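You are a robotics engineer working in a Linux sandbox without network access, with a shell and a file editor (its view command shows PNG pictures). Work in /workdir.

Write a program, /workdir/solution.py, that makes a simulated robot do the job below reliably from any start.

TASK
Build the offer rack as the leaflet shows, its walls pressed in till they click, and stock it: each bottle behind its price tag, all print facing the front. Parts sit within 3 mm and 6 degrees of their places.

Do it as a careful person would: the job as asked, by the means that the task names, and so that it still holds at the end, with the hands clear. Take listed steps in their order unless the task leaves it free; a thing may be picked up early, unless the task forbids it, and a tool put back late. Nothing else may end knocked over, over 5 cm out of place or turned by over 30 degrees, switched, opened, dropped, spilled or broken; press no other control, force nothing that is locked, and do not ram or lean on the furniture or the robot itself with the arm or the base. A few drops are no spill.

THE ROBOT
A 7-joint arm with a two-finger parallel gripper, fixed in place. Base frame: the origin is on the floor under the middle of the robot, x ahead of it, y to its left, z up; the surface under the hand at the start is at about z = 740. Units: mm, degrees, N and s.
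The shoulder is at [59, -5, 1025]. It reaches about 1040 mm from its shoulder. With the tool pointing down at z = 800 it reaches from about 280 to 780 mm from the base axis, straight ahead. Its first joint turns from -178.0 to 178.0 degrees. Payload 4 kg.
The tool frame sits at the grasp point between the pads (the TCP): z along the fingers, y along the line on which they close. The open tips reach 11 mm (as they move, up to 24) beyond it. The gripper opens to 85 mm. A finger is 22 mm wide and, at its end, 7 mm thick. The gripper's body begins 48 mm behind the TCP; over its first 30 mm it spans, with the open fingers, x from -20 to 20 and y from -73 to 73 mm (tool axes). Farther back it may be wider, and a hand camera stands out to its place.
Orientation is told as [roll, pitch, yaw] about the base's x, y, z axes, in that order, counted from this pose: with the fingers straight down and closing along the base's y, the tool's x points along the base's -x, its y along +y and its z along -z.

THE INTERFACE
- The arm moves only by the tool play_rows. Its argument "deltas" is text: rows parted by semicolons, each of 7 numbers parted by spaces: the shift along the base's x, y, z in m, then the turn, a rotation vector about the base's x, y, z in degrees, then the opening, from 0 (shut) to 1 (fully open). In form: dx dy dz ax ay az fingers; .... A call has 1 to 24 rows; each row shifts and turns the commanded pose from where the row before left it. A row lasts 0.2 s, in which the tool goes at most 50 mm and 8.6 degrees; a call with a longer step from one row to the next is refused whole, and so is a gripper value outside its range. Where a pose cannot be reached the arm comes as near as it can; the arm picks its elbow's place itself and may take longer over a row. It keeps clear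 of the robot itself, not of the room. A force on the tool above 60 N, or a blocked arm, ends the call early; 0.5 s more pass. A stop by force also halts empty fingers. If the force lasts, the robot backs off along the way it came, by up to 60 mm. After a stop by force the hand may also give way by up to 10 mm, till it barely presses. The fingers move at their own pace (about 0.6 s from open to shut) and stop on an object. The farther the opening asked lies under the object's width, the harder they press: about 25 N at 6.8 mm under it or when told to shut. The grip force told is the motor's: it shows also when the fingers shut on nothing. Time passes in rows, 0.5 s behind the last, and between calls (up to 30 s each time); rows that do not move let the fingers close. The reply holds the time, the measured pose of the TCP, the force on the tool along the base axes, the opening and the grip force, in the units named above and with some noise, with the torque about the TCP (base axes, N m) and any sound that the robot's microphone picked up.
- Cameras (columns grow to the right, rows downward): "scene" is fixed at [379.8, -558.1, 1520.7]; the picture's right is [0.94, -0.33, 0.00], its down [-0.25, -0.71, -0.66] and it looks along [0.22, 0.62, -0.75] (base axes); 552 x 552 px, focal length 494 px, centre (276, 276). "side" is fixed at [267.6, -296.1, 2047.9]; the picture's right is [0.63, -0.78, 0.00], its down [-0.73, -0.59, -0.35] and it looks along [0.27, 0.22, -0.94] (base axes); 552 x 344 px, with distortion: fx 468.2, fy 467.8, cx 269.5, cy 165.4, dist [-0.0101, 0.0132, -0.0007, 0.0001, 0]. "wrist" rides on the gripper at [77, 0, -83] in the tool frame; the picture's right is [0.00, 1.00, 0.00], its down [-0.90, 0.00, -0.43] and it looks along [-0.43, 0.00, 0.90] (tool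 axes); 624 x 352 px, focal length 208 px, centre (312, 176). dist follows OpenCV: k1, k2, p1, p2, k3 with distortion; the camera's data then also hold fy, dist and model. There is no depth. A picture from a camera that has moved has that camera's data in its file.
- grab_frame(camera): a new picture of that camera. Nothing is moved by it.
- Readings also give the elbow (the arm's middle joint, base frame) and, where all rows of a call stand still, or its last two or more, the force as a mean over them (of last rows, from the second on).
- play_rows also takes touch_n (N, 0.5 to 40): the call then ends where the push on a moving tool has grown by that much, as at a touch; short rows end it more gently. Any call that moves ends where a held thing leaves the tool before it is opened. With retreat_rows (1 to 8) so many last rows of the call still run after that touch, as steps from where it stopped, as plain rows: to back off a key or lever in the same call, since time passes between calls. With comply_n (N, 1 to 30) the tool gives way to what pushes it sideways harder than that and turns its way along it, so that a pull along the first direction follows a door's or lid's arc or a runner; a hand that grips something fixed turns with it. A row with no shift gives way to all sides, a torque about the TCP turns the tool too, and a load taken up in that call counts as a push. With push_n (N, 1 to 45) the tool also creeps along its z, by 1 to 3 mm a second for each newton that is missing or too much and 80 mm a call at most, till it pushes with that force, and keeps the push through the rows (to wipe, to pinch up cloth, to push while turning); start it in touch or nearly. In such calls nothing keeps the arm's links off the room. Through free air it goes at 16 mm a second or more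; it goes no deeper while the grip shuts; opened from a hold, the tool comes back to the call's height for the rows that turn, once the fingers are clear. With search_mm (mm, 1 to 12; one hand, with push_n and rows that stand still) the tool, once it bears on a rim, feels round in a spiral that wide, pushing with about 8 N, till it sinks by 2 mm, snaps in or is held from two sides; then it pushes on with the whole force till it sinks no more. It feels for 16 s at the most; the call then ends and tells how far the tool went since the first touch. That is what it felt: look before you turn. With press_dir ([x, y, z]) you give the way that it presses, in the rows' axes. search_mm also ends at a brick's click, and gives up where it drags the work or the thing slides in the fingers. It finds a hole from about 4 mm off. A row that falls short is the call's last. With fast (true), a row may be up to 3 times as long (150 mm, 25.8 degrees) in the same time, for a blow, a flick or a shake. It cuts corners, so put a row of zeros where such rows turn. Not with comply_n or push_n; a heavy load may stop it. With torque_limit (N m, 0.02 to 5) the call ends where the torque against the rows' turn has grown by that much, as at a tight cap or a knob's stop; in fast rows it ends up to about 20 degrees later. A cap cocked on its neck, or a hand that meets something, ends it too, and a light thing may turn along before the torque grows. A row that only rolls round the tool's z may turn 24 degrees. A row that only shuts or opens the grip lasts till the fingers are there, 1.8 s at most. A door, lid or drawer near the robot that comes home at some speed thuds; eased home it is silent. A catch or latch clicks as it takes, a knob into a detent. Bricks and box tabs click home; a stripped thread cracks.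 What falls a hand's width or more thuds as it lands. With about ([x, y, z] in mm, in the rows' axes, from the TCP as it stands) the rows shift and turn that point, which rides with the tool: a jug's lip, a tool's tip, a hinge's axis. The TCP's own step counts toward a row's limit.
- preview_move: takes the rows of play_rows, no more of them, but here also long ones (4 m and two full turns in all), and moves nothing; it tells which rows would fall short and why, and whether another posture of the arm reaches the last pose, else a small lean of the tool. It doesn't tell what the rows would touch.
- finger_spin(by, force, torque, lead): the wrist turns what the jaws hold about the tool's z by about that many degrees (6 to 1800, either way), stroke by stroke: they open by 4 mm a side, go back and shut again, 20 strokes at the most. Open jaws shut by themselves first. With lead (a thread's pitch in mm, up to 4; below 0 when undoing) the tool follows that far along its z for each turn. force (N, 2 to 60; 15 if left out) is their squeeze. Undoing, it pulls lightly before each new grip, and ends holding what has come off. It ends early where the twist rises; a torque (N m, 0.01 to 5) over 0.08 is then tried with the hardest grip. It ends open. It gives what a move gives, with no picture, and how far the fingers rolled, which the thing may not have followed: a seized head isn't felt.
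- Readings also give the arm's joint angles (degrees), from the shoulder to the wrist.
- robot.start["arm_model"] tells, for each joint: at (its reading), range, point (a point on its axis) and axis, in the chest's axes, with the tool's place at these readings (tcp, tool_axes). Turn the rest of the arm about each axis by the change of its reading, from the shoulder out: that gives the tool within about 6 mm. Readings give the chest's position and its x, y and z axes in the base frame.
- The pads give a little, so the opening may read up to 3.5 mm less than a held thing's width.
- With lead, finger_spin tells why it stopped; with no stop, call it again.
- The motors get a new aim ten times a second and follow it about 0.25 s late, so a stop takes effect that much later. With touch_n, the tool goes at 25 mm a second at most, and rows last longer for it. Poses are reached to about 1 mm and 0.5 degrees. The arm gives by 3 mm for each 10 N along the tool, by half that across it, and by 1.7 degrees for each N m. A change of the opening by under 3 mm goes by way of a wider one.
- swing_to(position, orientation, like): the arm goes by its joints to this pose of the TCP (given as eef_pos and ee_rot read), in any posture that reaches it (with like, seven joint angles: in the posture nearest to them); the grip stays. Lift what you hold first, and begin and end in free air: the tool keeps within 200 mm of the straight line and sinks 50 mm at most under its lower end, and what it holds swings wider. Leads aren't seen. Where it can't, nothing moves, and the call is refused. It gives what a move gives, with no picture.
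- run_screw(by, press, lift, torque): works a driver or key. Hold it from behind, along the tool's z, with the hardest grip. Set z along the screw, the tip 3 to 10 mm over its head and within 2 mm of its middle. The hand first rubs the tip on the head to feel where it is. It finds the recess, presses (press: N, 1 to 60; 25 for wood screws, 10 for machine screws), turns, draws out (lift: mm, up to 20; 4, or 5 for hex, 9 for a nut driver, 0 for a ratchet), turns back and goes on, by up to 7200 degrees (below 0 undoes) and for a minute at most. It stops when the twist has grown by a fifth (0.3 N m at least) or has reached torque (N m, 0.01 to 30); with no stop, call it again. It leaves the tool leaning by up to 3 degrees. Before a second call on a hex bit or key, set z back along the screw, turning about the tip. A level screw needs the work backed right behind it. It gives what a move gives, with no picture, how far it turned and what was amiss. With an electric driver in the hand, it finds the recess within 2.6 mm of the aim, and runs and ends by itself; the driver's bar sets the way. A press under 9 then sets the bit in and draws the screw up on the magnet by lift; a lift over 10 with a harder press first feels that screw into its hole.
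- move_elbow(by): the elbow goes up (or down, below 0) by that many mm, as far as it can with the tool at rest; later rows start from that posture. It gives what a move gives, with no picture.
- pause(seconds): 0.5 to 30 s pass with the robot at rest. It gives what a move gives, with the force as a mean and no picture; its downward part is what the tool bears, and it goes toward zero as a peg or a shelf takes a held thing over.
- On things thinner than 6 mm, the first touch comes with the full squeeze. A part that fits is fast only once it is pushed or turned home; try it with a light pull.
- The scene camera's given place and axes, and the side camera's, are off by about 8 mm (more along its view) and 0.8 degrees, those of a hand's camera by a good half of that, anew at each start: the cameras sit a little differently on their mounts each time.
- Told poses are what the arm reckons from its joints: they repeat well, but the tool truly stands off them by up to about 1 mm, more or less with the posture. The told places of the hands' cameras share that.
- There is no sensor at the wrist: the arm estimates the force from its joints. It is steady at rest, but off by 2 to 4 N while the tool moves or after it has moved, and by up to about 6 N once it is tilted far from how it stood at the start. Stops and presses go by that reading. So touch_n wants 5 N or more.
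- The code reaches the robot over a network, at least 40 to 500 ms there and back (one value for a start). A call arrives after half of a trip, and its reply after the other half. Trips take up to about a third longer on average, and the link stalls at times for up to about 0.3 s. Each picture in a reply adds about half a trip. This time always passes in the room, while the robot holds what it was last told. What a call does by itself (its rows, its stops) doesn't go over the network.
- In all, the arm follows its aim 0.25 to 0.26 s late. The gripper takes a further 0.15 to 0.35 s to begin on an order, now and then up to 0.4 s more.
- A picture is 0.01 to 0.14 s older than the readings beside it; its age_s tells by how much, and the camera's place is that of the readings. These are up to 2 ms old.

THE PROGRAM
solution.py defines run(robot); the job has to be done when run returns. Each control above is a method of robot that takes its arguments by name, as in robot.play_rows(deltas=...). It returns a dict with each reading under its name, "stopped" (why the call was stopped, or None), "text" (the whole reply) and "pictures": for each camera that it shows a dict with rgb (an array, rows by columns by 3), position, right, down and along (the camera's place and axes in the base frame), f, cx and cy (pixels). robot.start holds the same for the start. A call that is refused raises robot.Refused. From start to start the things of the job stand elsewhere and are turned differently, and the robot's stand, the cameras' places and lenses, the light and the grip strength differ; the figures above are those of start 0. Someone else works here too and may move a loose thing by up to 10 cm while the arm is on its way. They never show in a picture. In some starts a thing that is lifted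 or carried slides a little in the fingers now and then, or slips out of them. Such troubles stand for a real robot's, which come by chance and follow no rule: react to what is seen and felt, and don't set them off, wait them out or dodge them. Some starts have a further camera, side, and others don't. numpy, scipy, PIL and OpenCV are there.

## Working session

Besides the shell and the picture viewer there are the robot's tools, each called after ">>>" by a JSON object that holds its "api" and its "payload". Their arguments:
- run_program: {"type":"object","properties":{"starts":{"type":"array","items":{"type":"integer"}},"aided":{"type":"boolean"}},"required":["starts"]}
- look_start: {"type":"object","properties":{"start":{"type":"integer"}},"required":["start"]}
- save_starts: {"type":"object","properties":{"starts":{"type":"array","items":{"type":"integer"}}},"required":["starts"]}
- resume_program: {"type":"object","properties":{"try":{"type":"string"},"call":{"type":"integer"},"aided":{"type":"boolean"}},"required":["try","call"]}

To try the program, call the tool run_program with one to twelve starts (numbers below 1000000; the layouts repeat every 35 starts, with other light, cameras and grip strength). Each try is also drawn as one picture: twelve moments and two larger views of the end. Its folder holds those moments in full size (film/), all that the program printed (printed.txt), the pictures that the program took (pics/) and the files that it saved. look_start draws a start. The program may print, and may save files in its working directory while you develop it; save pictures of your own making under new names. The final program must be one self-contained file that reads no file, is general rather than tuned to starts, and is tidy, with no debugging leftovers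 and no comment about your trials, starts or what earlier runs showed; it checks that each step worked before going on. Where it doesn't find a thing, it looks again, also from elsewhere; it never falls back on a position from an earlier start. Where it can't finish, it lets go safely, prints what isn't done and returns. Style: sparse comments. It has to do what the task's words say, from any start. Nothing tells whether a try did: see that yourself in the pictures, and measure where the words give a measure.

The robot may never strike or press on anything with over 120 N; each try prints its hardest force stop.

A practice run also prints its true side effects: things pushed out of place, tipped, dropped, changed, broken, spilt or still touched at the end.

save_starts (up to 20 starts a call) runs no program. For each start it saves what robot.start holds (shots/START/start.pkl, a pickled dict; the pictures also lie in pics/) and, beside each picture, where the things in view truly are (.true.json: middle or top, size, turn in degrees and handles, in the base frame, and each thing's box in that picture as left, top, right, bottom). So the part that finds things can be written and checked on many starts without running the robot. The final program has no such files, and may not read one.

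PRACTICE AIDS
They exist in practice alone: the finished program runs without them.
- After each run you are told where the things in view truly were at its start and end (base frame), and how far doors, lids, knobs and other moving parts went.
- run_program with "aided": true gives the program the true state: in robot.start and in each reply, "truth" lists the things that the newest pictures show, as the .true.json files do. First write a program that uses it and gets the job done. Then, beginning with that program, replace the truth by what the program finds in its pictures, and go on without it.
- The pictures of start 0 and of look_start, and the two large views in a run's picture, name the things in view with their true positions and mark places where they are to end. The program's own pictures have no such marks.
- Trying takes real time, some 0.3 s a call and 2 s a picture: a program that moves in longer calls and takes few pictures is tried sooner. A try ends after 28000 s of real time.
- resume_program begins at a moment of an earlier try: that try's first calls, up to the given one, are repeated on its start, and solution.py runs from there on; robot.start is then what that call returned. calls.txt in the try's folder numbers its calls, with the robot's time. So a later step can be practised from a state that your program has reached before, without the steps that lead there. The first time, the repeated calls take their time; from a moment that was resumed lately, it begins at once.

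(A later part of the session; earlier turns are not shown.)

```bash
cd /workdir; cat src/d3_world.py
```

```text
# ---------------------------------------------------------------- what stands where

CELL = 6.0
GROUND = np.dstack([*np.mgrid[200:1250:CELL, -650:900:CELL], np.full((175, 259), TABLE)])
STOCK = ((HEADER, 1), (LUTEIN, 2), (IRON, 2), (FENCE, 1), (DIVIDER, 3), (LUTEIN_TAG, 1), (IRON_TAG, 1))
SURE, LIKELY, PRESENT = 0.55, 0.38, 0.3


def cells_under(points):
    return tuple(np.clip((points[..., k] - GROUND[0, 0, k]) / CELL + 0.5, 0, GROUND.shape[k] - 1).astype(int) for k in (0, 1))


def table_top(views):
    """The table, and which cells of the ground it covers."""
    wood = np.zeros(GROUND.shape[:2])
    for view in views:
        row, column, clear = view.index(*view.project(GROUND))
        wood += clear * view.odds[WOOD, row, column]
    wood = cv2.morphologyEx(np.uint8(wood > 0.8), cv2.MORPH_OPEN, np.ones((3, 3)))
    _, pieces, stats, _ = cv2.connectedComponentsWithStats(wood)
    outline = cv2.convexHull(cv2.findNonZero(np.uint8(pieces == 1 + stats[1:, cv2.CC_STAT_AREA].argmax())))
    outline = cv2.approxPolyDP(outline, 1, True)
    table = Thing(Table(GROUND[outline[:, 0, 1], outline[:, 0, 0]]), HERE)
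    return table, cv2.fillConvexPoly(np.zeros_like(wood), outline, 1) > 0


def sightings(shape, backdrops, table, limit):
    """Points over the table where several views show the shape's colour and nothing known has it."""
    heights = np.array([5, 17, 30, 45, 62, 82, 104.0])
    points = GROUND[table] + heights[:, None, None] * UP
    votes, seen = np.zeros((2, *points.shape[:2]))
    for backdrop in backdrops:
        view = backdrop.view
        known = backdrop.known[shape.colour]
        colour = view.odds[shape.colour] * ~known
        pixels, depth = view.project(points)
        row, column, clear = view.index(pixels, depth)
        clear &= (backdrop.depth[row // 2, column // 2] > depth - 3) & ~known[row, column]
        votes += clear * cv2.dilate(colour, np.ones((5, 5)))[row, column]
        seen += clear
    votes /= seen + 1.5
    best, level = np.zeros((2, *table.shape))
    best[table], level[table] = votes.max(0), heights[votes.argmax(0)]
    own, wide = (cv2.GaussianBlur(best, (0, 0), shape.radius / CELL * share) for share in (0.25, 1.0))
    best = (best > 0.42) * (1 + best + own - wide)
    while best.any() and limit:
        cell = np.unravel_index(best.argmax(), best.shape)
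        yield GROUND[cell] + level[cell] * UP
        best[np.linalg.norm(GROUND - GROUND[cell], axis=2) < 0.55 * shape.radius + 12] = 0
        limit -= 1


def scatter(shape, point, rest, number):
    """Random poses that put a patch of the shape's colour at the point, or over it if it is to rest so."""
    points, _, paints = shape.patches
    if rest:
        R = rot(2, RANDOM.uniform(0, 360, number)) @ rest.R
    else:
        R = Rotation.from_quat(RANDOM.normal(size=(number, 4))).as_matrix()
    p = point - np.einsum("nij,nj->ni", R, RANDOM.choice(points[paints == shape.colour], number))
    if rest:
        p[:, 2] = rest.p[2]
    return Pose(p, R)


def clutter(backdrops, known, table):
    """The height to which each cell is taken by something unknown."""
    known = cKDTree(known)
    maps = []
    for backdrop in backdrops:
        odds = backdrop.view.odds[:, ::2, ::2]
        free = odds[WOOD] + odds[FLOOR] + (backdrop.paint > WOOD) * np.take_along_axis(odds, backdrop.paint[None], 0)[0]
        rim = cv2.morphologyEx(np.uint8(backdrop.paint + 1), cv2.MORPH_GRADIENT, np.ones((3, 3))) > 0
        maps.append((cv2.erode(free, np.ones((2, 2))), rim))
    height = np.zeros(table.shape)
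    for z in range(4, 290, 12):
        cells = cv2.dilate(np.uint8(height >= z - 24), np.ones((3, 3))).astype(bool) & table if z > 24 else table
        points = GROUND[cells] + z * UP
        taken, seen = np.zeros((2, len(points)))
        for backdrop, (free, rim) in zip(backdrops, maps):
            pixels, depth = backdrop.view.project(points)
            row, column, clear = backdrop.view.index(pixels, depth)
            at = row // 2, column // 2
            clear &= (backdrop.depth[at] > depth + 2) & ~rim[at]
            taken += clear * (1 - free[at])
            seen += clear
        taken = taken > 0.62 * seen + 0.6
        taken[taken] = known.query(points[taken], distance_upper_bound=11)[0] > 11
        height[cells] = np.where(taken, z + 8, height[cells])
    return height


class World:
    def __init__(self):
        self.things, self.plinth = [], None
        self.tint = self.mount = self.table = self.top = None
        self.clutter = np.zeros((1, 3))
        self.room = np.zeros(GROUND.shape[:2])

    @property
    def seated(self):
        return [thing for thing in self.things if thing.place]

    @property
    def loose(self):
        return [thing for thing in self.things if not thing.place and thing.shape not in (PLINTH, LEAFLET)]

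    @property
    def pedestals(self):
        return [thing for thing in self.loose if isinstance(thing.shape, Bottle) and thing.upright and thing.pose.p[2] < TABLE + 5]

    def part_at(self, place):
        return next((thing for thing in self.seated if np.linalg.norm(thing.place.p - place.p) < 8), None)

    def place_near(self, thing, distance, angle):
        """The open place that this thing stands at, to within so many mm and degrees, or None."""
        for shape, place in STEPS:
            if shape is thing.shape and self.part_at(place) in (None, thing):
                for way in ways(shape, place):
                    if thing.pose.near(self.plinth.pose @ way, distance, angle):
                        return way
        return None

    def over_rack(self, point, margin=0):
        return box_distance_each(self.plinth.pose.local(point[None]))[0] <= margin

    def others(self, *skip):
        return [thing for thing in self.things if thing not in skip]

    def scene(self, *skip):
        return [self.table, *self.others(*skip)]

    def backdrops(self, views, *skip):
        return [Backdrop(view, self.scene(*skip)) for view in views]

    def obstacles(self, *skip):
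        return np.vstack([self.clutter] + [thing.skin for thing in self.others(*skip)])

    def bare_table(self, margin):
        """Points of the table that lie this far from its edge and from anything unknown."""
        return GROUND[::2, ::2][self.room[::2, ::2] > margin][:, :2]

    def in_working_space(self, point):
        """It lies over the table, or between the table and the robot."""
        corners = np.vstack([self.table.shape.outline, SHOULDER[:2]])
        return cv2.pointPolygonTest(cv2.convexHull(corners.astype(np.float32)), point[:2].tolist(), False) > 0

    def move_rack(self, pose):
        motion = pose @ self.plinth.pose.inverse()
        for thing in self.seated:
            thing.pose = motion @ thing.pose
        self.plinth.pose = pose

    def view(self, picture, tool, gap):
        view = View(picture, tool, gap, self.tint, self.mount)
        self.tint = view.tint
        return view

    # ------------------------------------------------------------ finding

    def supports(self, point):
        """The levels on which something seen at this point may rest."""
        levels = [TABLE]
        for thing in self.things:
            if thing is self.plinth and self.over_rack(point, 15):
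                levels += [TABLE + PLINTH_TOP, TABLE + SEAT]
            elif isinstance(thing.shape, Bottle) and thing.upright and np.hypot(*(thing.pose.p - point)[:2]) < 70:
                levels += [thing.pose.p[2] + Bottle.height]
        return levels

    def find(self, shape, views, guesses=(), levels=None):
        """The likeliest further thing of this shape in the views, or None. One that has stayed put is favoured."""
        backdrops = self.backdrops(views)
        sure, thing = self.best_fit(shape, backdrops, guesses, LEVEL)
        sure += 0.15 * (sure > LIKELY) + 0.15 * (sure > 0.15 and not levels and self.over_rack(thing.middle))
        if sure < 0.75:
            points = list(sightings(shape, backdrops, self.top, 20))
            starts = [scatter(shape, point, rest.raised(level), 1500 if shape.radius > 100 else 500)
                      for point in points for rest, level in product(shape.rests(), levels or self.supports(point))]
            sure, thing = max((sure, thing), self.best_fit(shape, backdrops, starts, LEVEL), key=lambda fit: fit[0])
        if sure < SURE and not levels:
            starts = [scatter(shape, point, None, 3000) for point in points] + ([thing.pose] if thing else [])
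            sure_askew, askew = self.best_fit(shape, backdrops, starts, FREE)
            if sure_askew > sure + 0.08:
                sure, thing = sure_askew, askew
        return thing if sure > LIKELY else None

    def best_fit(self, shape, backdrops, starts, freedom):
        middle, views = shape.height / 2 * UP, [backdrop.view for backdrop in backdrops]
        freedom = freedom * np.repeat([max(shape.radius / 60, 0.6), 1], 3)
        rough = [search(shape.patches, backdrops, start, freedom, (7, 4), middle) for start in starts]
        rough = [Thing(shape, pose, askew=freedom.all()) for score, pose in rough if score > 0]
        rough.sort(key=lambda thing: -quality(backdrops, thing))
        fits, tried = [(0, None)], []
        for thing in rough:
            if len(tried) < 10 and not any(thing.pose.near(other, 8, 20) for other in tried):
                tried.append(thing.pose)
                spreads = (6, 4, 3, 2, 1.2) if freedom.all() else (3, 1.5)
                thing.pose = search(shape.patches, backdrops, thing.pose, freedom, spreads, middle)[1]
                refine(views, [thing], self.scene(), 4 * freedom)
                if self.could_be(thing):
                    fits.append((quality(backdrops, thing), thing))
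        return max(fits, key=lambda fit: fit[0])

    def could_be(self, thing, *skip):
        """It rests on something and reaches into nothing."""
        skin = thing.skin
        gaps = {other: other.shape.distance(other.pose.local(skin)).min() for other in self.others(*skip)}
        if gaps.get(self.plinth, 1) < 0:
            gaps[self.plinth] = min(gaps[self.plinth] + FOOT, 0)
        gaps[self.table] = thing.pose.apply(thing.shape.corners)[:, 2].min() - TABLE
        rests = self.plinth not in gaps or any(gap < 7 for other, gap in gaps.items() if other.shape not in (LEAFLET, HEADER))
        return rests and min(gaps.values()) > -6 and self.table.shape.inland(thing.middle) > 6

    def find_plinth(self, views, seated):
        """The plinth's pose, or None. While it is bare, only its pockets tell the front."""
        shape = Rack(seated) if seated else PLINTH
        found = self.find(shape, views, [self.plinth.pose] if self.plinth else [], [TABLE])
        if found is None or seated:
            return found and found.pose
        ways = [Thing(PLINTH, found.pose @ flat(0, 0, turn, 0)) for turn in (0, 90, 180, 270)]
        for way in ways:
            refine(views, [way], self.scene(), 4 * LEVEL)
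        backdrops = self.backdrops(views)
        return max(ways, key=lambda way: pocket_contrast(backdrops, way)).pose

    def find_all(self, views):
        """Find everything anew; returns the shapes of which one is missing."""
        before, seated, self.things = self.things, self.seated, []
        self.table, self.top = table_top(views)
        leaflets = [thing.pose for thing in before if thing.shape is LEAFLET]
        self.things += filter(None, [self.find(LEAFLET, views, leaflets, [TABLE])])
        pose = self.find_plinth(views, seated)
        if pose is None:
            self.things = before
            return [PLINTH]
        self.plinth = self.plinth or Thing(PLINTH, pose)
        self.things += [self.plinth, *seated]
        self.move_rack(pose)
        if self.mount is None:
            self.calibrate(views)
        self.track_rack(views)
        self.things = self.others(*(thing for thing in seated if self.absent(views, thing)))
        rack = [self.plinth, *self.seated]
        self.things += filter(None, [self.find(LEAFLET, views, leaflets, [TABLE])])
        missing = []
        for shape, number in STOCK:
            guesses = [thing.pose for thing in before if thing.shape is shape and thing not in rack and not thing.askew]
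            for _ in range(number - sum(thing.shape is shape for thing in rack)):
                thing = self.find(shape, views, guesses)
                if thing:
                    self.things.append(thing)
                else:
                    missing.append(shape)
        for thing in self.others(*rack):
            refine(views, [thing], self.scene(thing), 3 * thing.freedom)
            self.turn_by_label(views, thing)
        height = clutter(self.backdrops(views), np.vstack([thing.skin for thing in self.things]), self.top)
        self.clutter = np.vstack([GROUND[0, :1], *(GROUND[height > z] + (z + 4) * UP for z in range(4, 290, 12))])
        self.room = CELL * cv2.distanceTransform(np.uint8(self.top & (height == 0)), cv2.DIST_L2, 5)
        return missing

    def calibrate(self, views):
        """Solve for the camera's seat on its mount together with the plinth's pose."""
        mount, plinth = np.zeros(6), self.plinth
        if self.mount:
            mount = HERE.step_to(self.mount)
        for reach in (9, 7, 5, 4, 3, 2, 2):
            rows = []
            for view in views:
                outline = Outline(Backdrop(view, self.scene(plinth)), plinth)
                if len(outline.points):
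                    by_camera = -outline.leverage(view.camera.p) @ np.kron(np.eye(2), view.camera.R)
                    rows.append(np.c_[by_camera, outline.leverage(plinth.middle), np.transpose(outline.match(reach))])
            rows = np.vstack(rows)
            spread = np.r_[3, 3, 6, 0.5, 0.5, 0.5, 10 * LEVEL]
            step = solve(rows[:, :12], rows[:, 12], rows[:, 13], spread, reach / 4, np.r_[mount, np.zeros(6)])
            mount += step[:6]
            self.mount = HERE.stepped(mount)
            self.move_rack(about(plinth.middle, step[6:]) @ plinth.pose)
            for view in views:
                view.remount(self.mount)

    # ------------------------------------------------------------ keeping track

    def track_rack(self, views):
        """Follow the rack through a small shift; False if it is not there."""
        plinth, before = self.plinth, self.plinth.pose
        rack = [plinth] + [thing for thing in self.seated if thing.shape.clicks]
        refine(views, rack, self.scene(*rack), 3 * LEVEL, (6, 3.5, 2, 2))
        for thing in self.seated:
            if thing not in rack:
                thing.pose = plinth.pose @ before.inverse() @ thing.pose
        return quality(self.backdrops(views, *rack), Thing(Rack(rack[1:]), plinth.pose)) > PRESENT

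    def refit(self, backdrops, thing, trial):
        """The trial thing moved to its best fit close by, and the quality of that."""
        shape, spreads = trial.shape, (3, 3, 2, 2, 1.5, 1) if trial.askew else (3, 2, 2, 1.2)
        _, trial.pose = search(shape.patches, backdrops, trial.pose, trial.freedom, spreads, shape.height / 2 * UP)
        refine([backdrop.view for backdrop in backdrops], [trial], self.scene(thing), 3 * trial.freedom)
        if isinstance(shape, Bottle):
            trial.pose = trial.pose @ flat(0, 0, (trial.pose.inverse() @ thing.pose).yaw, 0)
        return quality(backdrops, trial), trial

    def track(self, views, thing):
        """Follow a loose thing through a small shift; False if it is not there."""
        shape, backdrops = thing.shape, self.backdrops(views, thing)
        poses = [thing.pose]
        if isinstance(shape, Plate) and not thing.place:
            if self.place_near(thing, 5, 10):
                poses.append(thing.pose.raised(FOOT))
            if shape.panel:
                poses.append(thing.pose @ HALF_TURN)
        sure, fit = max((self.refit(backdrops, thing, replace(thing, pose=pose)) for pose in poses), key=lambda fit: fit[0])
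        if sure < SURE + 0.05:
            sure_askew, askew = self.refit(backdrops, thing, replace(fit, askew=True))
            if sure_askew > sure + 0.1 and not askew.pose.near(fit.pose, 4, 5) and self.could_be(askew, thing):
                sure, fit = sure_askew, askew
        there = sure > (PRESENT if self.over_rack(thing.middle) else LIKELY)
        if there:
            thing.pose, thing.askew = fit.pose, fit.askew
        return there

    def turn_by_label(self, views, thing):
        """Take a standing bottle's turn from its label; False if too little of that is seen to be sure."""
        if not (isinstance(thing.shape, Bottle) and thing.upright) or thing.place:
            return True
        turn, fit = read_label(self.backdrops(views, thing), thing, 0.2 * self.over_rack(thing.middle))
        if fit > LIKELY:
            thing.pose = thing.pose @ flat(0, 0, turn, 0)
        return fit > SURE

    def tally(self, views, thing):
        """The shares of the thing's surface that are in sight, that show its paint and that show wood."""
        return sum(backdrop.tally(thing) for backdrop in self.backdrops(views, thing)) / thing.shape.area

    def absent(self, views, thing):
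        """A bottle of the rack does not show where it should."""
        seen, right, _ = self.tally(views, thing)
        return isinstance(thing.shape, Bottle) and right < 0.3 * (seen - 0.05)

    def vanished(self, views, *skip):
        """The things in whose place the views show bare table."""
        tallies = {thing: self.tally(views, thing) for thing in self.others(*skip)}
        return [thing for thing, (seen, _, wood) in tallies.items() if wood > 0.6 * seen + 0.08 and not self.track(views, thing)]
```

```bash
cd /workdir; cat src/e_plan.py
```

```text
# ---------------------------------------------------------------- planning

HOVER = 42.0
FOOT_GAP = 24.0
JOINT_SWEEP = np.array([1, 1, 0.7, 0.7, 0.4, 0.4, 0.2])
DRAWN_IN = (13, 0, 88, 0, 79)
EASY_REACH = 560.0
HOPELESS = 40.0
COST, FIRST = attrgetter("cost"), itemgetter(0)


def strain(tool, gap, obstacles, lift=HOVER):
    """How hard it is for the hand to come down to this pose (inf: it cannot)."""
    cost, _ = posture(tool, tool.raised(lift))
    if not np.isfinite(cost) or hand_bottom(tool, gap) < TABLE + 5 or hand_bottom(tool, gap, 3) < TABLE + 16:
        return np.inf
    fingers, body = hand_clearance(tool, gap, obstacles), hand_clearance(tool, gap, obstacles, first=2)
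    if fingers < 1 or body < 4:
        return np.inf
    return cost + 4 * max(0, 1 - fingers / 9) ** 2 + 12 * max(0, 1 - body / 24) ** 2


def backed(tool, by):
    return tool.shifted(-by * tool.R[:, 2])


def nearby(points, pose, radius=420):
    return points[np.hypot(*(points[:, :2] - pose.p[:2]).T) < radius]


@dataclass(frozen=True, eq=False)
class Pick:
    cost: float
    hold: Pose = None
    entry: Pose = None
    closing: Pose = None
    gap: float = 0.0
    by_foot: bool = False


@dataclass(frozen=True, eq=False)
class Move:
    cost: float
    pick: Pick = None
    goal: Pose = None
    pedestal: Thing = None
    place: Pose = None
    nudge: bool = False
    stroke: np.ndarray = None


def tipped(pivot, angle):
    R = rot(0, angle)
    return Pose(pivot - R @ pivot, R)


def plan_pick(part, hold, obstacles):
    """A plate out of upright reach is met with a leaning hand and tipped into line with it."""
    shape, tool = part.shape, part.pose @ hold
    best = Pick(strain(tool, shape.open_gap, obstacles), hold, tool, tool, shape.open_gap)
    if best.cost > 4:
        narrow = Pick(strain(tool, shape.release_gap + 2, obstacles) + 2, hold, tool, tool, shape.release_gap + 2)
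        best = min(best, narrow, key=COST)
    if best.cost <= 4 or isinstance(shape, Bottle) or not part.upright or abs(part.pose.p[2] - TABLE) > 5:
        return best
    toward = np.sign(part.pose.local(SHOULDER)[1])
    pinch = (shape.height - shape.bite / 2) * UP
    for lean in (10, 18, 26, 34, 42, -10, -18):
        cost = 2.5 + (lean / 17) ** 2
        if cost >= best.cost:
            continue
        angle = -toward * lean
        entry = part.pose @ tipped(pinch, angle) @ hold
        gap = shape.thick + 15 + shape.bite * np.tan(np.radians(abs(lean)))
        cost += strain(entry, gap, obstacles)
        edge = np.array([0, -np.sign(angle) * shape.foot[1] / 2, 0])
        for pivot, extra in ((edge, 0), (pinch, 2)):
            if cost + extra < best.cost:
                leaning = part.pose @ tipped(pivot, angle)
                closing = leaning @ hold
                room = cKDTree(obstacles).query(leaning.apply(shape.skin))[0].min()
                if room > 9 and np.isfinite(strain(closing, gap, obstacles)):
                    best = Pick(cost + extra, hold, entry, closing, gap)
    return best


def best_move(shape, part, goals, at_start, at_goal):
    """The cheapest direct move; with no part or no goals, only the other end counts."""
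    best = Move(np.inf)
    for hold, cost in holds(shape):
        if cost >= best.cost:
            break
        goal = None
        if goals:
            strains = [strain(goal @ hold, shape.release_gap, at_goal, shape.lift) for goal in goals]
            cost, goal = cost + min(strains), goals[np.argmin(strains)]
        if cost < best.cost:
            pick = plan_pick(part, hold, at_start) if part else Pick(0, hold)
            if cost + pick.cost < best.cost:
                best = Move(cost + pick.cost, pick, goal)
    return best


def picks(world, part):
    """The ways in which a part can be taken where it is, easiest first."""
    near, options = nearby(world.obstacles(part), part.pose), []
    for hold, cost in holds(part.shape):
        if (part.pose @ hold).R[2, 2] < -0.4:
            pick = plan_pick(part, hold, near)
            options.append(replace(pick, cost=cost + pick.cost))
    for hold, cost in part.shape.foot_holds() if isinstance(part.shape, Plate) else ():
        tool = part.pose @ hold
        if tool.R[2, 2] < -0.5:
            options.append(Pick(cost + strain(tool.raised(4), FOOT_GAP, near), hold, tool, tool, FOOT_GAP, True))
    return sorted((pick for pick in options if np.isfinite(pick.cost)), key=COST)


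def free_spots(world, part):
    """Bare places on the table with room for the part, some way apart, easiest to reach first."""
    spots = world.bare_table(part.shape.radius + 6)
    spots = spots[cKDTree(world.obstacles(part)[:, :2]).query(spots)[0] > part.shape.radius + 12]
    spots = spots[np.argsort(abs(np.hypot(*spots.T) - EASY_REACH) + 0.25 * np.hypot(*(spots - part.pose.p[:2]).T))]
    while len(spots):
        yield spots[0]
        spots = spots[np.hypot(*(spots - spots[0]).T) > 45]


def rest_for(world, part, hold, then=None, drawback=lambda spot: 0):
    """The cost and pose of standing a part in this hold on the table, to be taken by the hold `then`."""
    shape, obstacles, best = part.shape, world.obstacles(part), (np.inf, None)
    spots = ((drawback(spot), spot) for spot in free_spots(world, part))
    for k, (extra, spot) in enumerate(islice((option for option in spots if np.isfinite(option[0])), 35)):
        near = nearby(obstacles, flat(*spot, 0))
        for rest in (flat(*spot, yaw) for yaw in range(0, 360, 20)):
            cost = extra + strain(rest @ hold, shape.open_gap, near)
            if then and cost < best[0]:
                cost += strain(rest @ then, shape.open_gap, near)
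            if cost < best[0] and world.in_working_space(backed(rest @ hold, HAND).p):
                best = cost, rest
        if best[0] < 0.4 * (k + 1):
            break
    return best


def perch(world, part, hold, bottle, spot):
    """The cost and pose of standing a plate that is held by its foot on the cap of a bottle at this spot."""
    near, best = nearby(world.obstacles(part, bottle), flat(*spot, 0)), (np.inf, None)
    above_cap = cKDTree(near[near[:, 2] > TABLE + Bottle.height + 3])
    x = hold.apply(tip_reach(FOOT) * UP)[0]
    for yaw in range(0, 360, 10):
        rest = flat(*spot, yaw, TABLE + Bottle.height) @ flat(np.sign(x) * BESIDE_CAP - x, 0, 0, 0)
        level = rest @ hold
        cost = posture(level, level.raised(30), backed(level, 40))[0]
        if cost < best[0] and world.in_working_space(backed(level, HAND).p):
            room = min(hand_clearance(level, FOOT_GAP, near), hand_clearance(backed(level, 40), FOOT_GAP, near),
                       above_cap.query(rest.apply(part.shape.skin))[0].min())
            cost += 12 * max(0, 1 - room / 24) ** 2
            if room > 5 and cost < best[0]:
                best = cost, rest
    return best


def plan_standing(world, part, then=None, **options):
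    """Stand a part on bare table. A lying plate is held by its foot, so it goes onto a cap, with room for a level hand."""
    best, tilts = Move(np.inf), set()
    for pick in picks(world, part):
        tilt = round(pick.hold.R[2, 0], 1)
        if pick.by_foot and pick.cost < best.cost:
            for bottle in world.pedestals:
                cost, rest = perch(world, part, pick.hold, bottle, bottle.pose.p[:2])
                best = min(best, Move(pick.cost + cost, pick, rest, bottle), key=COST)
        elif pick.cost < best.cost and tilt not in tilts and len(tilts) < 5:
            tilts.add(tilt)
            cost, rest = rest_for(world, part, pick.hold, then, **options)
            best = min(best, Move(pick.cost + cost, pick, rest), key=COST)
    return best


def pulls(world, part):
    """Shifts that crowd a lying part no more than it is, those into the open first. Crosswise, a bottle rolls a little way."""
    skin, obstacles, rolls = part.skin[::2], world.obstacles(part), isinstance(part.shape, Bottle)
    level = (obstacles[:, 2] > skin[:, 2].min() + 3) & (obstacles[:, 2] < skin[:, 2].max() + 14)
    others, table = cKDTree(obstacles[level, :2]), cKDTree(world.bare_table(20))
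    crowd, off_table = (others.query(skin[:, :2])[0] < 7).sum(), table.query(part.middle[:2])[0]
    options = []
    for heading in range(0, 360, 90 if rolls else 20):
        across = rolls and heading % 180 > 0
        for distance in range(10, 21 if across else 250, 10):
            shift = rot(2, bearing(part.pose.R[:, 2]) + heading) @ (distance, 0, 0)
            gaps, middle = others.query((skin + shift)[:, :2])[0], (part.middle + shift)[:2]
            if (gaps < 7).sum() > 1.2 * crowd or table.query(middle)[0] > max(off_table, 10):
                break
            if distance % (20 if across else 40) == 0:
                cost = distance / 80 + abs(np.hypot(*middle) - EASY_REACH) / 70 - min(gaps.min(), 60) / 20
                options.append((cost, shift, across))
    return [option[1:] for option in sorted(options, key=FIRST)]


def presses(part):
    """Poses in which the shut fingertips hover just over a lying part, each with a measure of how poor it is."""
    shape = part.shape
    spots = product((0, -0.5, 0.5) if shape.clicks else (0,), (0.5, 0.3, 0.7))
    for (x, z), lean, heading, roll in product(spots, (0, 22, 42), range(0, 360, 45), (0, 90, 180, 270)):
        if lean or not roll:
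            R = rot(2, bearing(part.pose.R[:, 2]) + heading) @ rot(1, lean) @ rot(2, roll) @ TOOL_DOWN
            top = part.pose.apply(np.array([x * shape.radius, 0, z * shape.height])) + (shape.width / 2 + 10) * UP
            tool = Pose(top - tip_reach(0) * R[:, 2], R)
            yield tool.raised(top[2] - hand_bottom(tool, 0)), (lean / 25) ** 2 + abs(x) + 3 * abs(z - 0.5)


def plan_drag(world, part):
    """Pull a lying part along under the shut fingertips, if possible to where it is easily taken."""
    here, near, best = part.pose, nearby(world.obstacles(part), part.pose, 600), Move(np.inf)
    tools = sorted(((cost + strain(tool, 0, near), tool) for tool, cost in presses(part)), key=FIRST)
    tools = [option for option in tools[:30] if np.isfinite(option[0])]
    for rank, (shift, rolls) in enumerate(pulls(world, part)[:16] if tools else ()):
        if rank / 2 + tools[0][0] >= best.cost:
            break
        lead, stroke = -shift / 2 * rolls, shift * (1 + rolls)
        cost, tool = min(((cost + sum(strain(tool.shifted(lead + share * stroke), 0, near) for share in (0.3, 0.6, 1))
                           + posture(tool.shifted(lead), tool.shifted(lead + stroke))[0], tool) for cost, tool in tools), key=FIRST)
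        part.pose = here.shifted(shift)
        cost = (cost + rank) / 2 + min([pick.cost for pick in picks(world, part)] + [HOPELESS])
        best = min(best, Move(cost, Pick(0, entry=tool.shifted(lead)), part.pose, stroke=stroke), key=COST)
        part.pose = here
    return best


def plan_move(world, part, place):
    """Straight to the place, or first to where it can be taken in a better hold."""
    shape, obstacles = part.shape, world.obstacles(part)
    almost = world.place_near(part, 13, 20)
    goals = [world.plinth.pose @ way for way in ([almost] if almost else ways(shape, place))]
    at_start, at_goal = nearby(obstacles, part.pose), nearby(obstacles, goals[0])
    if part.upright or almost:
        move = best_move(shape, part, goals, at_start, at_goal)
        move = replace(move, place=move.goal and world.plinth.pose.inverse() @ move.goal, nudge=bool(almost))
        if move.cost < 6 or almost and move.pick:
            return move
    put = best_move(shape, None, goals, None, at_goal)
    stand = plan_standing(world, part, put.pick and put.pick.hold)
    if part.upright:
        return min(move, replace(stand, cost=stand.cost + put.cost + 5), key=COST)
    if min((pick.cost for pick in picks(world, part)), default=np.inf) < 9:
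        return stand
    drag = plan_drag(world, part)
    return drag if drag.cost + 4 < stand.cost else stand


def clearings(world, part):
    """Other things whose move may let the hand get on with this part, each with the planner of that move."""
    outline = cKDTree(part.skin[:, :2])

    def gap(thing):
        return outline.query(thing.skin[:, :2])[0].min()

    def crowding(spot):
        return 0 if outline.query(spot)[0] > 175 else np.inf

    for pick in [pick for pick in picks(world, part) if pick.by_foot][:1]:
        for bottle in world.pedestals:
            yield bottle, partial(plan_standing, world, bottle,
                                  drawback=lambda spot: crowding(spot) + perch(world, part, pick.hold, bottle, spot)[0])
    for thing in sorted(world.loose, key=gap):
        if thing is not part and gap(thing) < 110:
            yield thing, partial(plan_standing, world, thing, drawback=crowding) if thing.upright else partial(plan_drag, world, thing)


def placing_costs(world, plinth):
    """How hard each step is with the plinth at this pose."""
    around = nearby(world.obstacles(world.plinth, *world.seated), plinth)
    rack = plinth.apply(PLINTH.skin)
    for shape, place in STEPS:
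        if not world.part_at(place):
            yield best_move(shape, None, ways(shape, plinth @ place), None, np.vstack([around, rack])).cost
        rack = np.vstack([rack, (plinth @ place).apply(shape.skin)])


def plinth_holds(world):
    """Holds with one fingertip in the middle pocket and one in a side pocket, or on a wall."""
    if not world.seated:
        for x, flip, tilt in product((-29.5, 29.5), (90, 270), (0, 10, -10)):
            R = rot(0, tilt) @ rot(2, flip) @ TOOL_DOWN
            tip = np.array([x, 7.5, PLINTH_TOP - 6.5 + 11 * abs(R[1, 2])])
            yield Pose(tip - tip_reach(46) * R[:, 2], R), 51.5, 46, (tilt / 10) ** 2
    for wall in world.seated:
        if wall.shape in (FENCE, DIVIDER):
            for hold, cost in holds(wall.shape)[:30]:
                yield wall.place @ hold, wall.shape.open_gap, wall.shape.thick, cost


def plan_shift(world):
    """(hold, gap, width, pose) to slide the plinth to if some place is beyond reach, else None."""
    here = world.plinth.pose
    if max(placing_costs(world, here), default=0) < 11:
        return None
    obstacles = world.obstacles(world.plinth, *world.seated)
    tree, table = cKDTree(obstacles[:, :2]), cKDTree(world.bare_table(4))
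    room = min(14.0, tree.query(here.apply(PLINTH.skin)[:, :2])[0].min() - 1)
    inward = bearing(SHOULDER - here.p)
    grips = list(plinth_holds(world))
    for reach in (44, 75, 110):
        best = (np.inf, None)
        for heading, turn in product((0, 35, -35, 65, -65), (0, 22, -22)):
            step = np.r_[rot(2, inward + heading) @ (reach, 0, 0), 0, 0, turn]
            way = np.vstack([here.stepped(step * t).apply(PLINTH.skin)[:, :2] for t in (0.3, 0.6, 1)])
            there = here.stepped(step)
            outline = there.apply(PLINTH.skin)
            fresh = box_distance_each(here.local(outline)) > 15
            if tree.query(way)[0].min() < room or table.query(outline[fresh, :2])[0].max(initial=0) > 18:
                continue
            grip_cost, grip = min(
                ((cost + strain(here @ hold, gap, obstacles) + strain(there @ hold, gap, obstacles),
                  (hold, gap, width)) for hold, gap, width, cost in grips),
                key=FIRST, default=(np.inf, None))
            total = grip_cost + abs(turn) / 8
            for cost in placing_costs(world, there):
                total += cost if cost < 11 else np.inf
                if total >= best[0]:
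                    break
            if total < best[0]:
                best = (total, grip + (there,))
        if best[1]:
            return best[1]
    return None


def box_distance_each(points):
    return np.hypot(*np.maximum(abs(points[:, :2]) - np.divide(PLINTH.size, 2), 0).T)


def sight(tool, points, normals, blockers):
    """How well the wrist camera sees each of these points of a surface."""
    camera = tool @ CAMERA
    x, y, depth = camera.local(points).T
    clear = (abs(x) < 1.3 * depth) & (-0.75 * depth < y) & (y < 0.08 * depth)
    for thing in blockers:
        eye = thing.pose.local(camera.p)
        rays = thing.pose.local(points) - eye
        for solid in thing.shape.solids:
            clear &= solid.hit(eye, rays) > 0.98
    return clear * np.maximum(dot(normals, unit(camera.p - points)), 0) * np.minimum(200 / depth, 1.1) ** 2


def viewpoints(world, thing, near):
    """Free poses, if possible like the pose `near`, of which each adds most to what is seen of the thing."""
    shape, obstacles = thing.shape, nearby(world.obstacles(), thing.pose, 600)
    points, areas, paints = (part[:150] for part in shape.patches)
    weights = np.ones(len(points))
    if isinstance(shape, Bottle) and world.over_rack(thing.middle):
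        weights += 6 * (paints == shape.colour) * (points[:, 2] < 55) * (points[:, 1] < -14)
    points, normals = thing.pose.apply(points), unit(areas) @ thing.pose.R.T
    blockers = [other for other in world.others(thing) if np.linalg.norm(other.middle - thing.middle) < 170 + other.shape.radius]
    q_near = posture(near)[1][0]
    outward = rot(2, bearing(thing.middle))
    level = rot(2, bearing(-near.R[:, 0])) @ TOOL_DOWN
    leans = [outward @ rot(1, lean) @ outward.T for lean in (0, -22, 18)]
    turns = [near.R] + [lean @ rot(2, turn) @ level for lean in leans for turn in range(0, 360, 45)]
    offsets = (35, 75, 110), (35, -75, 110), (25, 120, 90), (25, -120, 90), (35, 0, 120), (-15, 60, 130), (-15, -60, 130)
    options = []
    for R, offset, further in product(turns, offsets, (0, 65)):
        tool = Pose(thing.middle - R @ np.add(offset, (0, 0, further + max(0, shape.height / 2 - 35))), R)
        q, cost = postures(tool)
        options.append(((cost + abs(q - q_near) @ JOINT_SWEEP / 25).min(), tool))
    options.sort(key=FIRST)
    free = ((cost, tool) for cost, tool in options if cost < 16 and hand_bottom(tool, 85) > TABLE + 50
            and hand_clearance(tool, 85, obstacles) > 22)
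    options = [(cost, tool, sight(tool, points, normals, blockers)) for cost, tool in islice(free, 120)]
    seen = np.zeros(len(points))
    while options:
        gains = [np.average(np.sqrt(seen + more), weights=weights) - 0.022 * cost for cost, _, more in options]
        _, tool, more = options[np.argmax(gains)]
        seen += more
        options = [option for option in options if np.linalg.norm((option[1] @ CAMERA).p - (tool @ CAMERA).p) > 70]
        yield tool


class Route:
    """Finds a clear way for the hand and what it holds."""

    def __init__(self, obstacles, gap, load=None):
        self.obstacles, self.gap = obstacles, gap
        self.tree = cKDTree(obstacles)
        self.load = np.zeros((0, 3)) if load is None else load[::3]

    def bottom(self, tool):
        return tool.apply(self.load)[:, 2].min(initial=hand_bottom(tool, self.gap))

    def clearance(self, tool):
        load = self.tree.query(tool.apply(self.load), distance_upper_bound=60)[0].min(initial=60)
        return min(load, hand_clearance(tool, self.gap, self.obstacles), self.bottom(tool) - TABLE)

    def clear(self, tools, margin):
        """The margin holds throughout, save where an end of the way is itself tighter."""
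        run = np.cumsum([0] + [np.linalg.norm(a.p - b.p) for a, b in zip(tools, tools[1:])])
        need = np.minimum(0.6 * self.clearance(tools[0]) + 0.15 * np.maximum(run - 40, 0), margin)
        need = np.minimum(0.6 * self.clearance(tools[-1]) + 0.15 * np.maximum(run[-1] - run - 40, 0), need)
        coarse_first = sorted(range(len(tools)), key=lambda k: -(k & -k))
        return all(self.clearance(tools[k]) >= need[k] for k in coarse_first)

    def line_clear(self, a, b, margin=12):
        step = a.step_to(b)
        samples = int(np.linalg.norm(step[:3]) / 12 + np.linalg.norm(step[3:]) / 5) + 2
        return self.clear([a.stepped(step * t) for t in np.linspace(0, 1, samples)], margin)

    def exits(self, tool):
        """Ways from this pose into open air, shortest first; each is a list of poses."""
        frame = 38 * rot(2, bearing(tool.p - SHOULDER))
        tight, limit = min(14.0, 0.85 * self.clearance(tool)), posture(tool)[0] + 7
        lean = np.cross(tool.R[:, 2], -UP)
        order = count()
        queue, seen = [(0.0, next(order), (0, 0, 0, 0), [])], set()
        while queue and len(seen) < 900:
            cost, _, cell, way = heappop(queue)
            if cell in seen:
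                continue
            pose = tool.stepped(np.r_[frame @ cell[:3], 8 * cell[3] * unit(lean)])
            if way and (posture(way[-1], pose)[0] > limit or self.clearance(pose) < tight):
                seen.add(cell)
                continue
            if way and not self.line_clear(way[-1], pose):
                continue
            seen.add(cell)
            way = way + [pose]
            if self.bottom(pose) > TABLE + 108 and self.clearance(pose) > 16:
                yield way
            for step in product((-1, 0, 1), (-1, 0, 1), (0, 1), range(1 + (8 * cell[3] + 5 < tool.lean))):
                length = np.hypot(*step[:2]) + 0.35 * step[2] + 1.5 * step[3]
                heappush(queue, (cost + length, next(order), tuple(np.add(cell, step)), way))

    def shortened(self, way):
        far = next((k for k in range(len(way) - 1, 1, -1) if self.line_clear(way[0], way[k])), 1)
        return way[:1] + (self.shortened(way[far:]) if len(way) > 1 else [])

    def lifts(self, tools, shifts):
        """By how much each tool, at each shift, must rise to pass over all. Near the way's ends less margin will do."""
        top = np.zeros(GROUND.shape[:2], np.float32)
        np.maximum.at(top, cells_under(self.obstacles), self.obstacles[:, 2])
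        discs = (cv2.getStructuringElement(cv2.MORPH_ELLIPSE, (2 * n + 1,) * 2) for n in (1, 2, 3, 4))
        floors = np.array([cv2.dilate(top, disc) + len(disc) * CELL / 2 for disc in discs]).clip(TABLE + HOVER - SAG)
        ends = [(end.p, 0.8 * self.clearance(end)) for end in (tools[0], tools[-1])]
        body = np.vstack([self.load, hand_points(self.gap)])
        for tool in tools:
            margin = np.min([tight + 0.15 * np.hypot(*(tool.p + shifts - p)[:, :2].T) for p, tight in ends], 0)
            points = tool.apply(body) + shifts[:, None]
            grade = np.clip(margin // CELL - 1, 0, 3).astype(int)[:, None]
            yield (floors[(grade, *cells_under(points))] - points[..., 2]).max(1)

    def skim(self, spine, table):
        """The risk and the poses of a way beside this one that keeps low, round things rather than over them."""
        start, goal = spine[0], spine[-1]
        shifts = np.arange(-6, 7)[:, None] * 26 * unit(np.cross(UP, goal.p - start.p))
        first, last = (0, 6), (len(spine) - 1, 6)
        lifts = np.array(list(self.lifts(spine, shifts)))
        lifts[first] = lifts[last] = 0
        limit = max(posture(start)[0], posture(goal)[0]) + 5
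        queue, ways = [(0.0, first, None)], {None: []}
        while queue and last not in ways:
            cost, cell, before = heappop(queue)
            if cell in ways:
                continue
            pose = spine[cell[0]].shifted(shifts[cell[1]]).raised(lifts[cell])
            way = ways[before] + [pose]
            z = max(pose.p[2] for pose in way[-2:])
            if any(posture(pose.raised(z - pose.p[2]) if z > pose.p[2] + 2 else pose)[0] > limit for pose in way[-2:]):
                continue
            ways[cell] = way
            edge = table.inland(pose.apply(self.load.mean(0)))
            risk = (self.bottom(pose) - TABLE + SAG) / HOVER + np.clip(90 - edge, 0, 120) / 25
            for step in (1, -1), (1, 0), (1, 1), (0, -1), (0, 1):
                to = cell[0] + step[0], cell[1] + step[1]
                if to[0] < len(spine) and 0 <= to[1] < len(shifts):
                    climb = abs(spine[to[0]].p[2] + lifts[to] - pose.p[2])
                    heappush(queue, (cost + risk * np.hypot(*step) + climb / 12, to, cell))
        if last in ways:
            heights = maximum_filter1d([pose.p[2] for pose in ways[last]], 3)
            way = [start, *(pose.raised(z - pose.p[2]) for pose, z in zip(ways[last], heights)), goal]
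            if all(posture(a, b)[0] < limit + 3 and self.line_clear(a, b) for a, b in pairwise(way)):
                return cost, way[1:]
        return np.inf, None

    def carry(self, start, q_start, goal, q_goal, table):
        """A low way for a held part, with the wrist turning early or late; or None."""
        spines = []
        for share in (0.05, 0.45, 0.9):
            turned = np.r_[(q_start + share * (q_goal - q_start))[:6], q_goal[6]]
            qs = *sweep(q_start, turned)[1:], *sweep(turned, q_goal)[1:-1]
            spines.append([start, *(forward(q)[0] for q in qs), goal])
        return min((self.skim(spine, table) for spine in spines), key=FIRST)[1]

    def swing_clear(self, qa, qb):
        tools = [forward(q)[0] for q in sweep(qa, qb)]
        return min(map(self.bottom, tools)) > TABLE + 100 and self.clear(tools, 32)

    def find(self, start, q_start, goal, q_goal):
        """(poses to rise by, joint angles to swing through, poses to come down by), as low as is safe."""
        outs, ins = self.exits(start), self.exits(goal)
        out, into = next(outs, None), next(ins, None)
        for height in (0, 140, 175, 210, 245, 280):
            while out and self.bottom(out[-1]) < TABLE + height:
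                out = next(outs, None)
            while into and self.bottom(into[-1]) < TABLE + height:
                into = next(ins, None)
            if not out or not into:
                break
            path = [nearest_posture(out[-1], q_start), nearest_posture(into[-1], q_goal)]
            if self.swing_clear(*path):
                return self.shortened(out), path, self.shortened(into)[::-1]
        ends = [self.draw_in(start, q_start), self.draw_in(goal, q_goal)]
        if None in ends or not self.swing_clear(ends[0][2], ends[1][2]):
            return None
        return ends[0][0], [*ends[0][1:], *ends[1][:0:-1]], ends[1][0][::-1]

    def draw_in(self, tool, like):
        """A way out and on to a posture high up near the robot."""
        for way in islice(self.exits(tool), 150):
            q = nearest_posture(way[-1], like)
            hub = np.r_[q[0], DRAWN_IN, q[6]]
            if self.swing_clear(q, hub):
                return self.shortened(way), q, hub
        return None


def sweep(qa, qb):
    return np.linspace(qa, qb, int(abs(qb - qa) @ JOINT_SWEEP / 2.5) + 3)


def nearest_posture(tool, like):
    q, cost = postures(tool)
    return q[np.argmin(abs(q - like).sum(1) + np.where(np.isfinite(cost), cost, 1e4))]
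```

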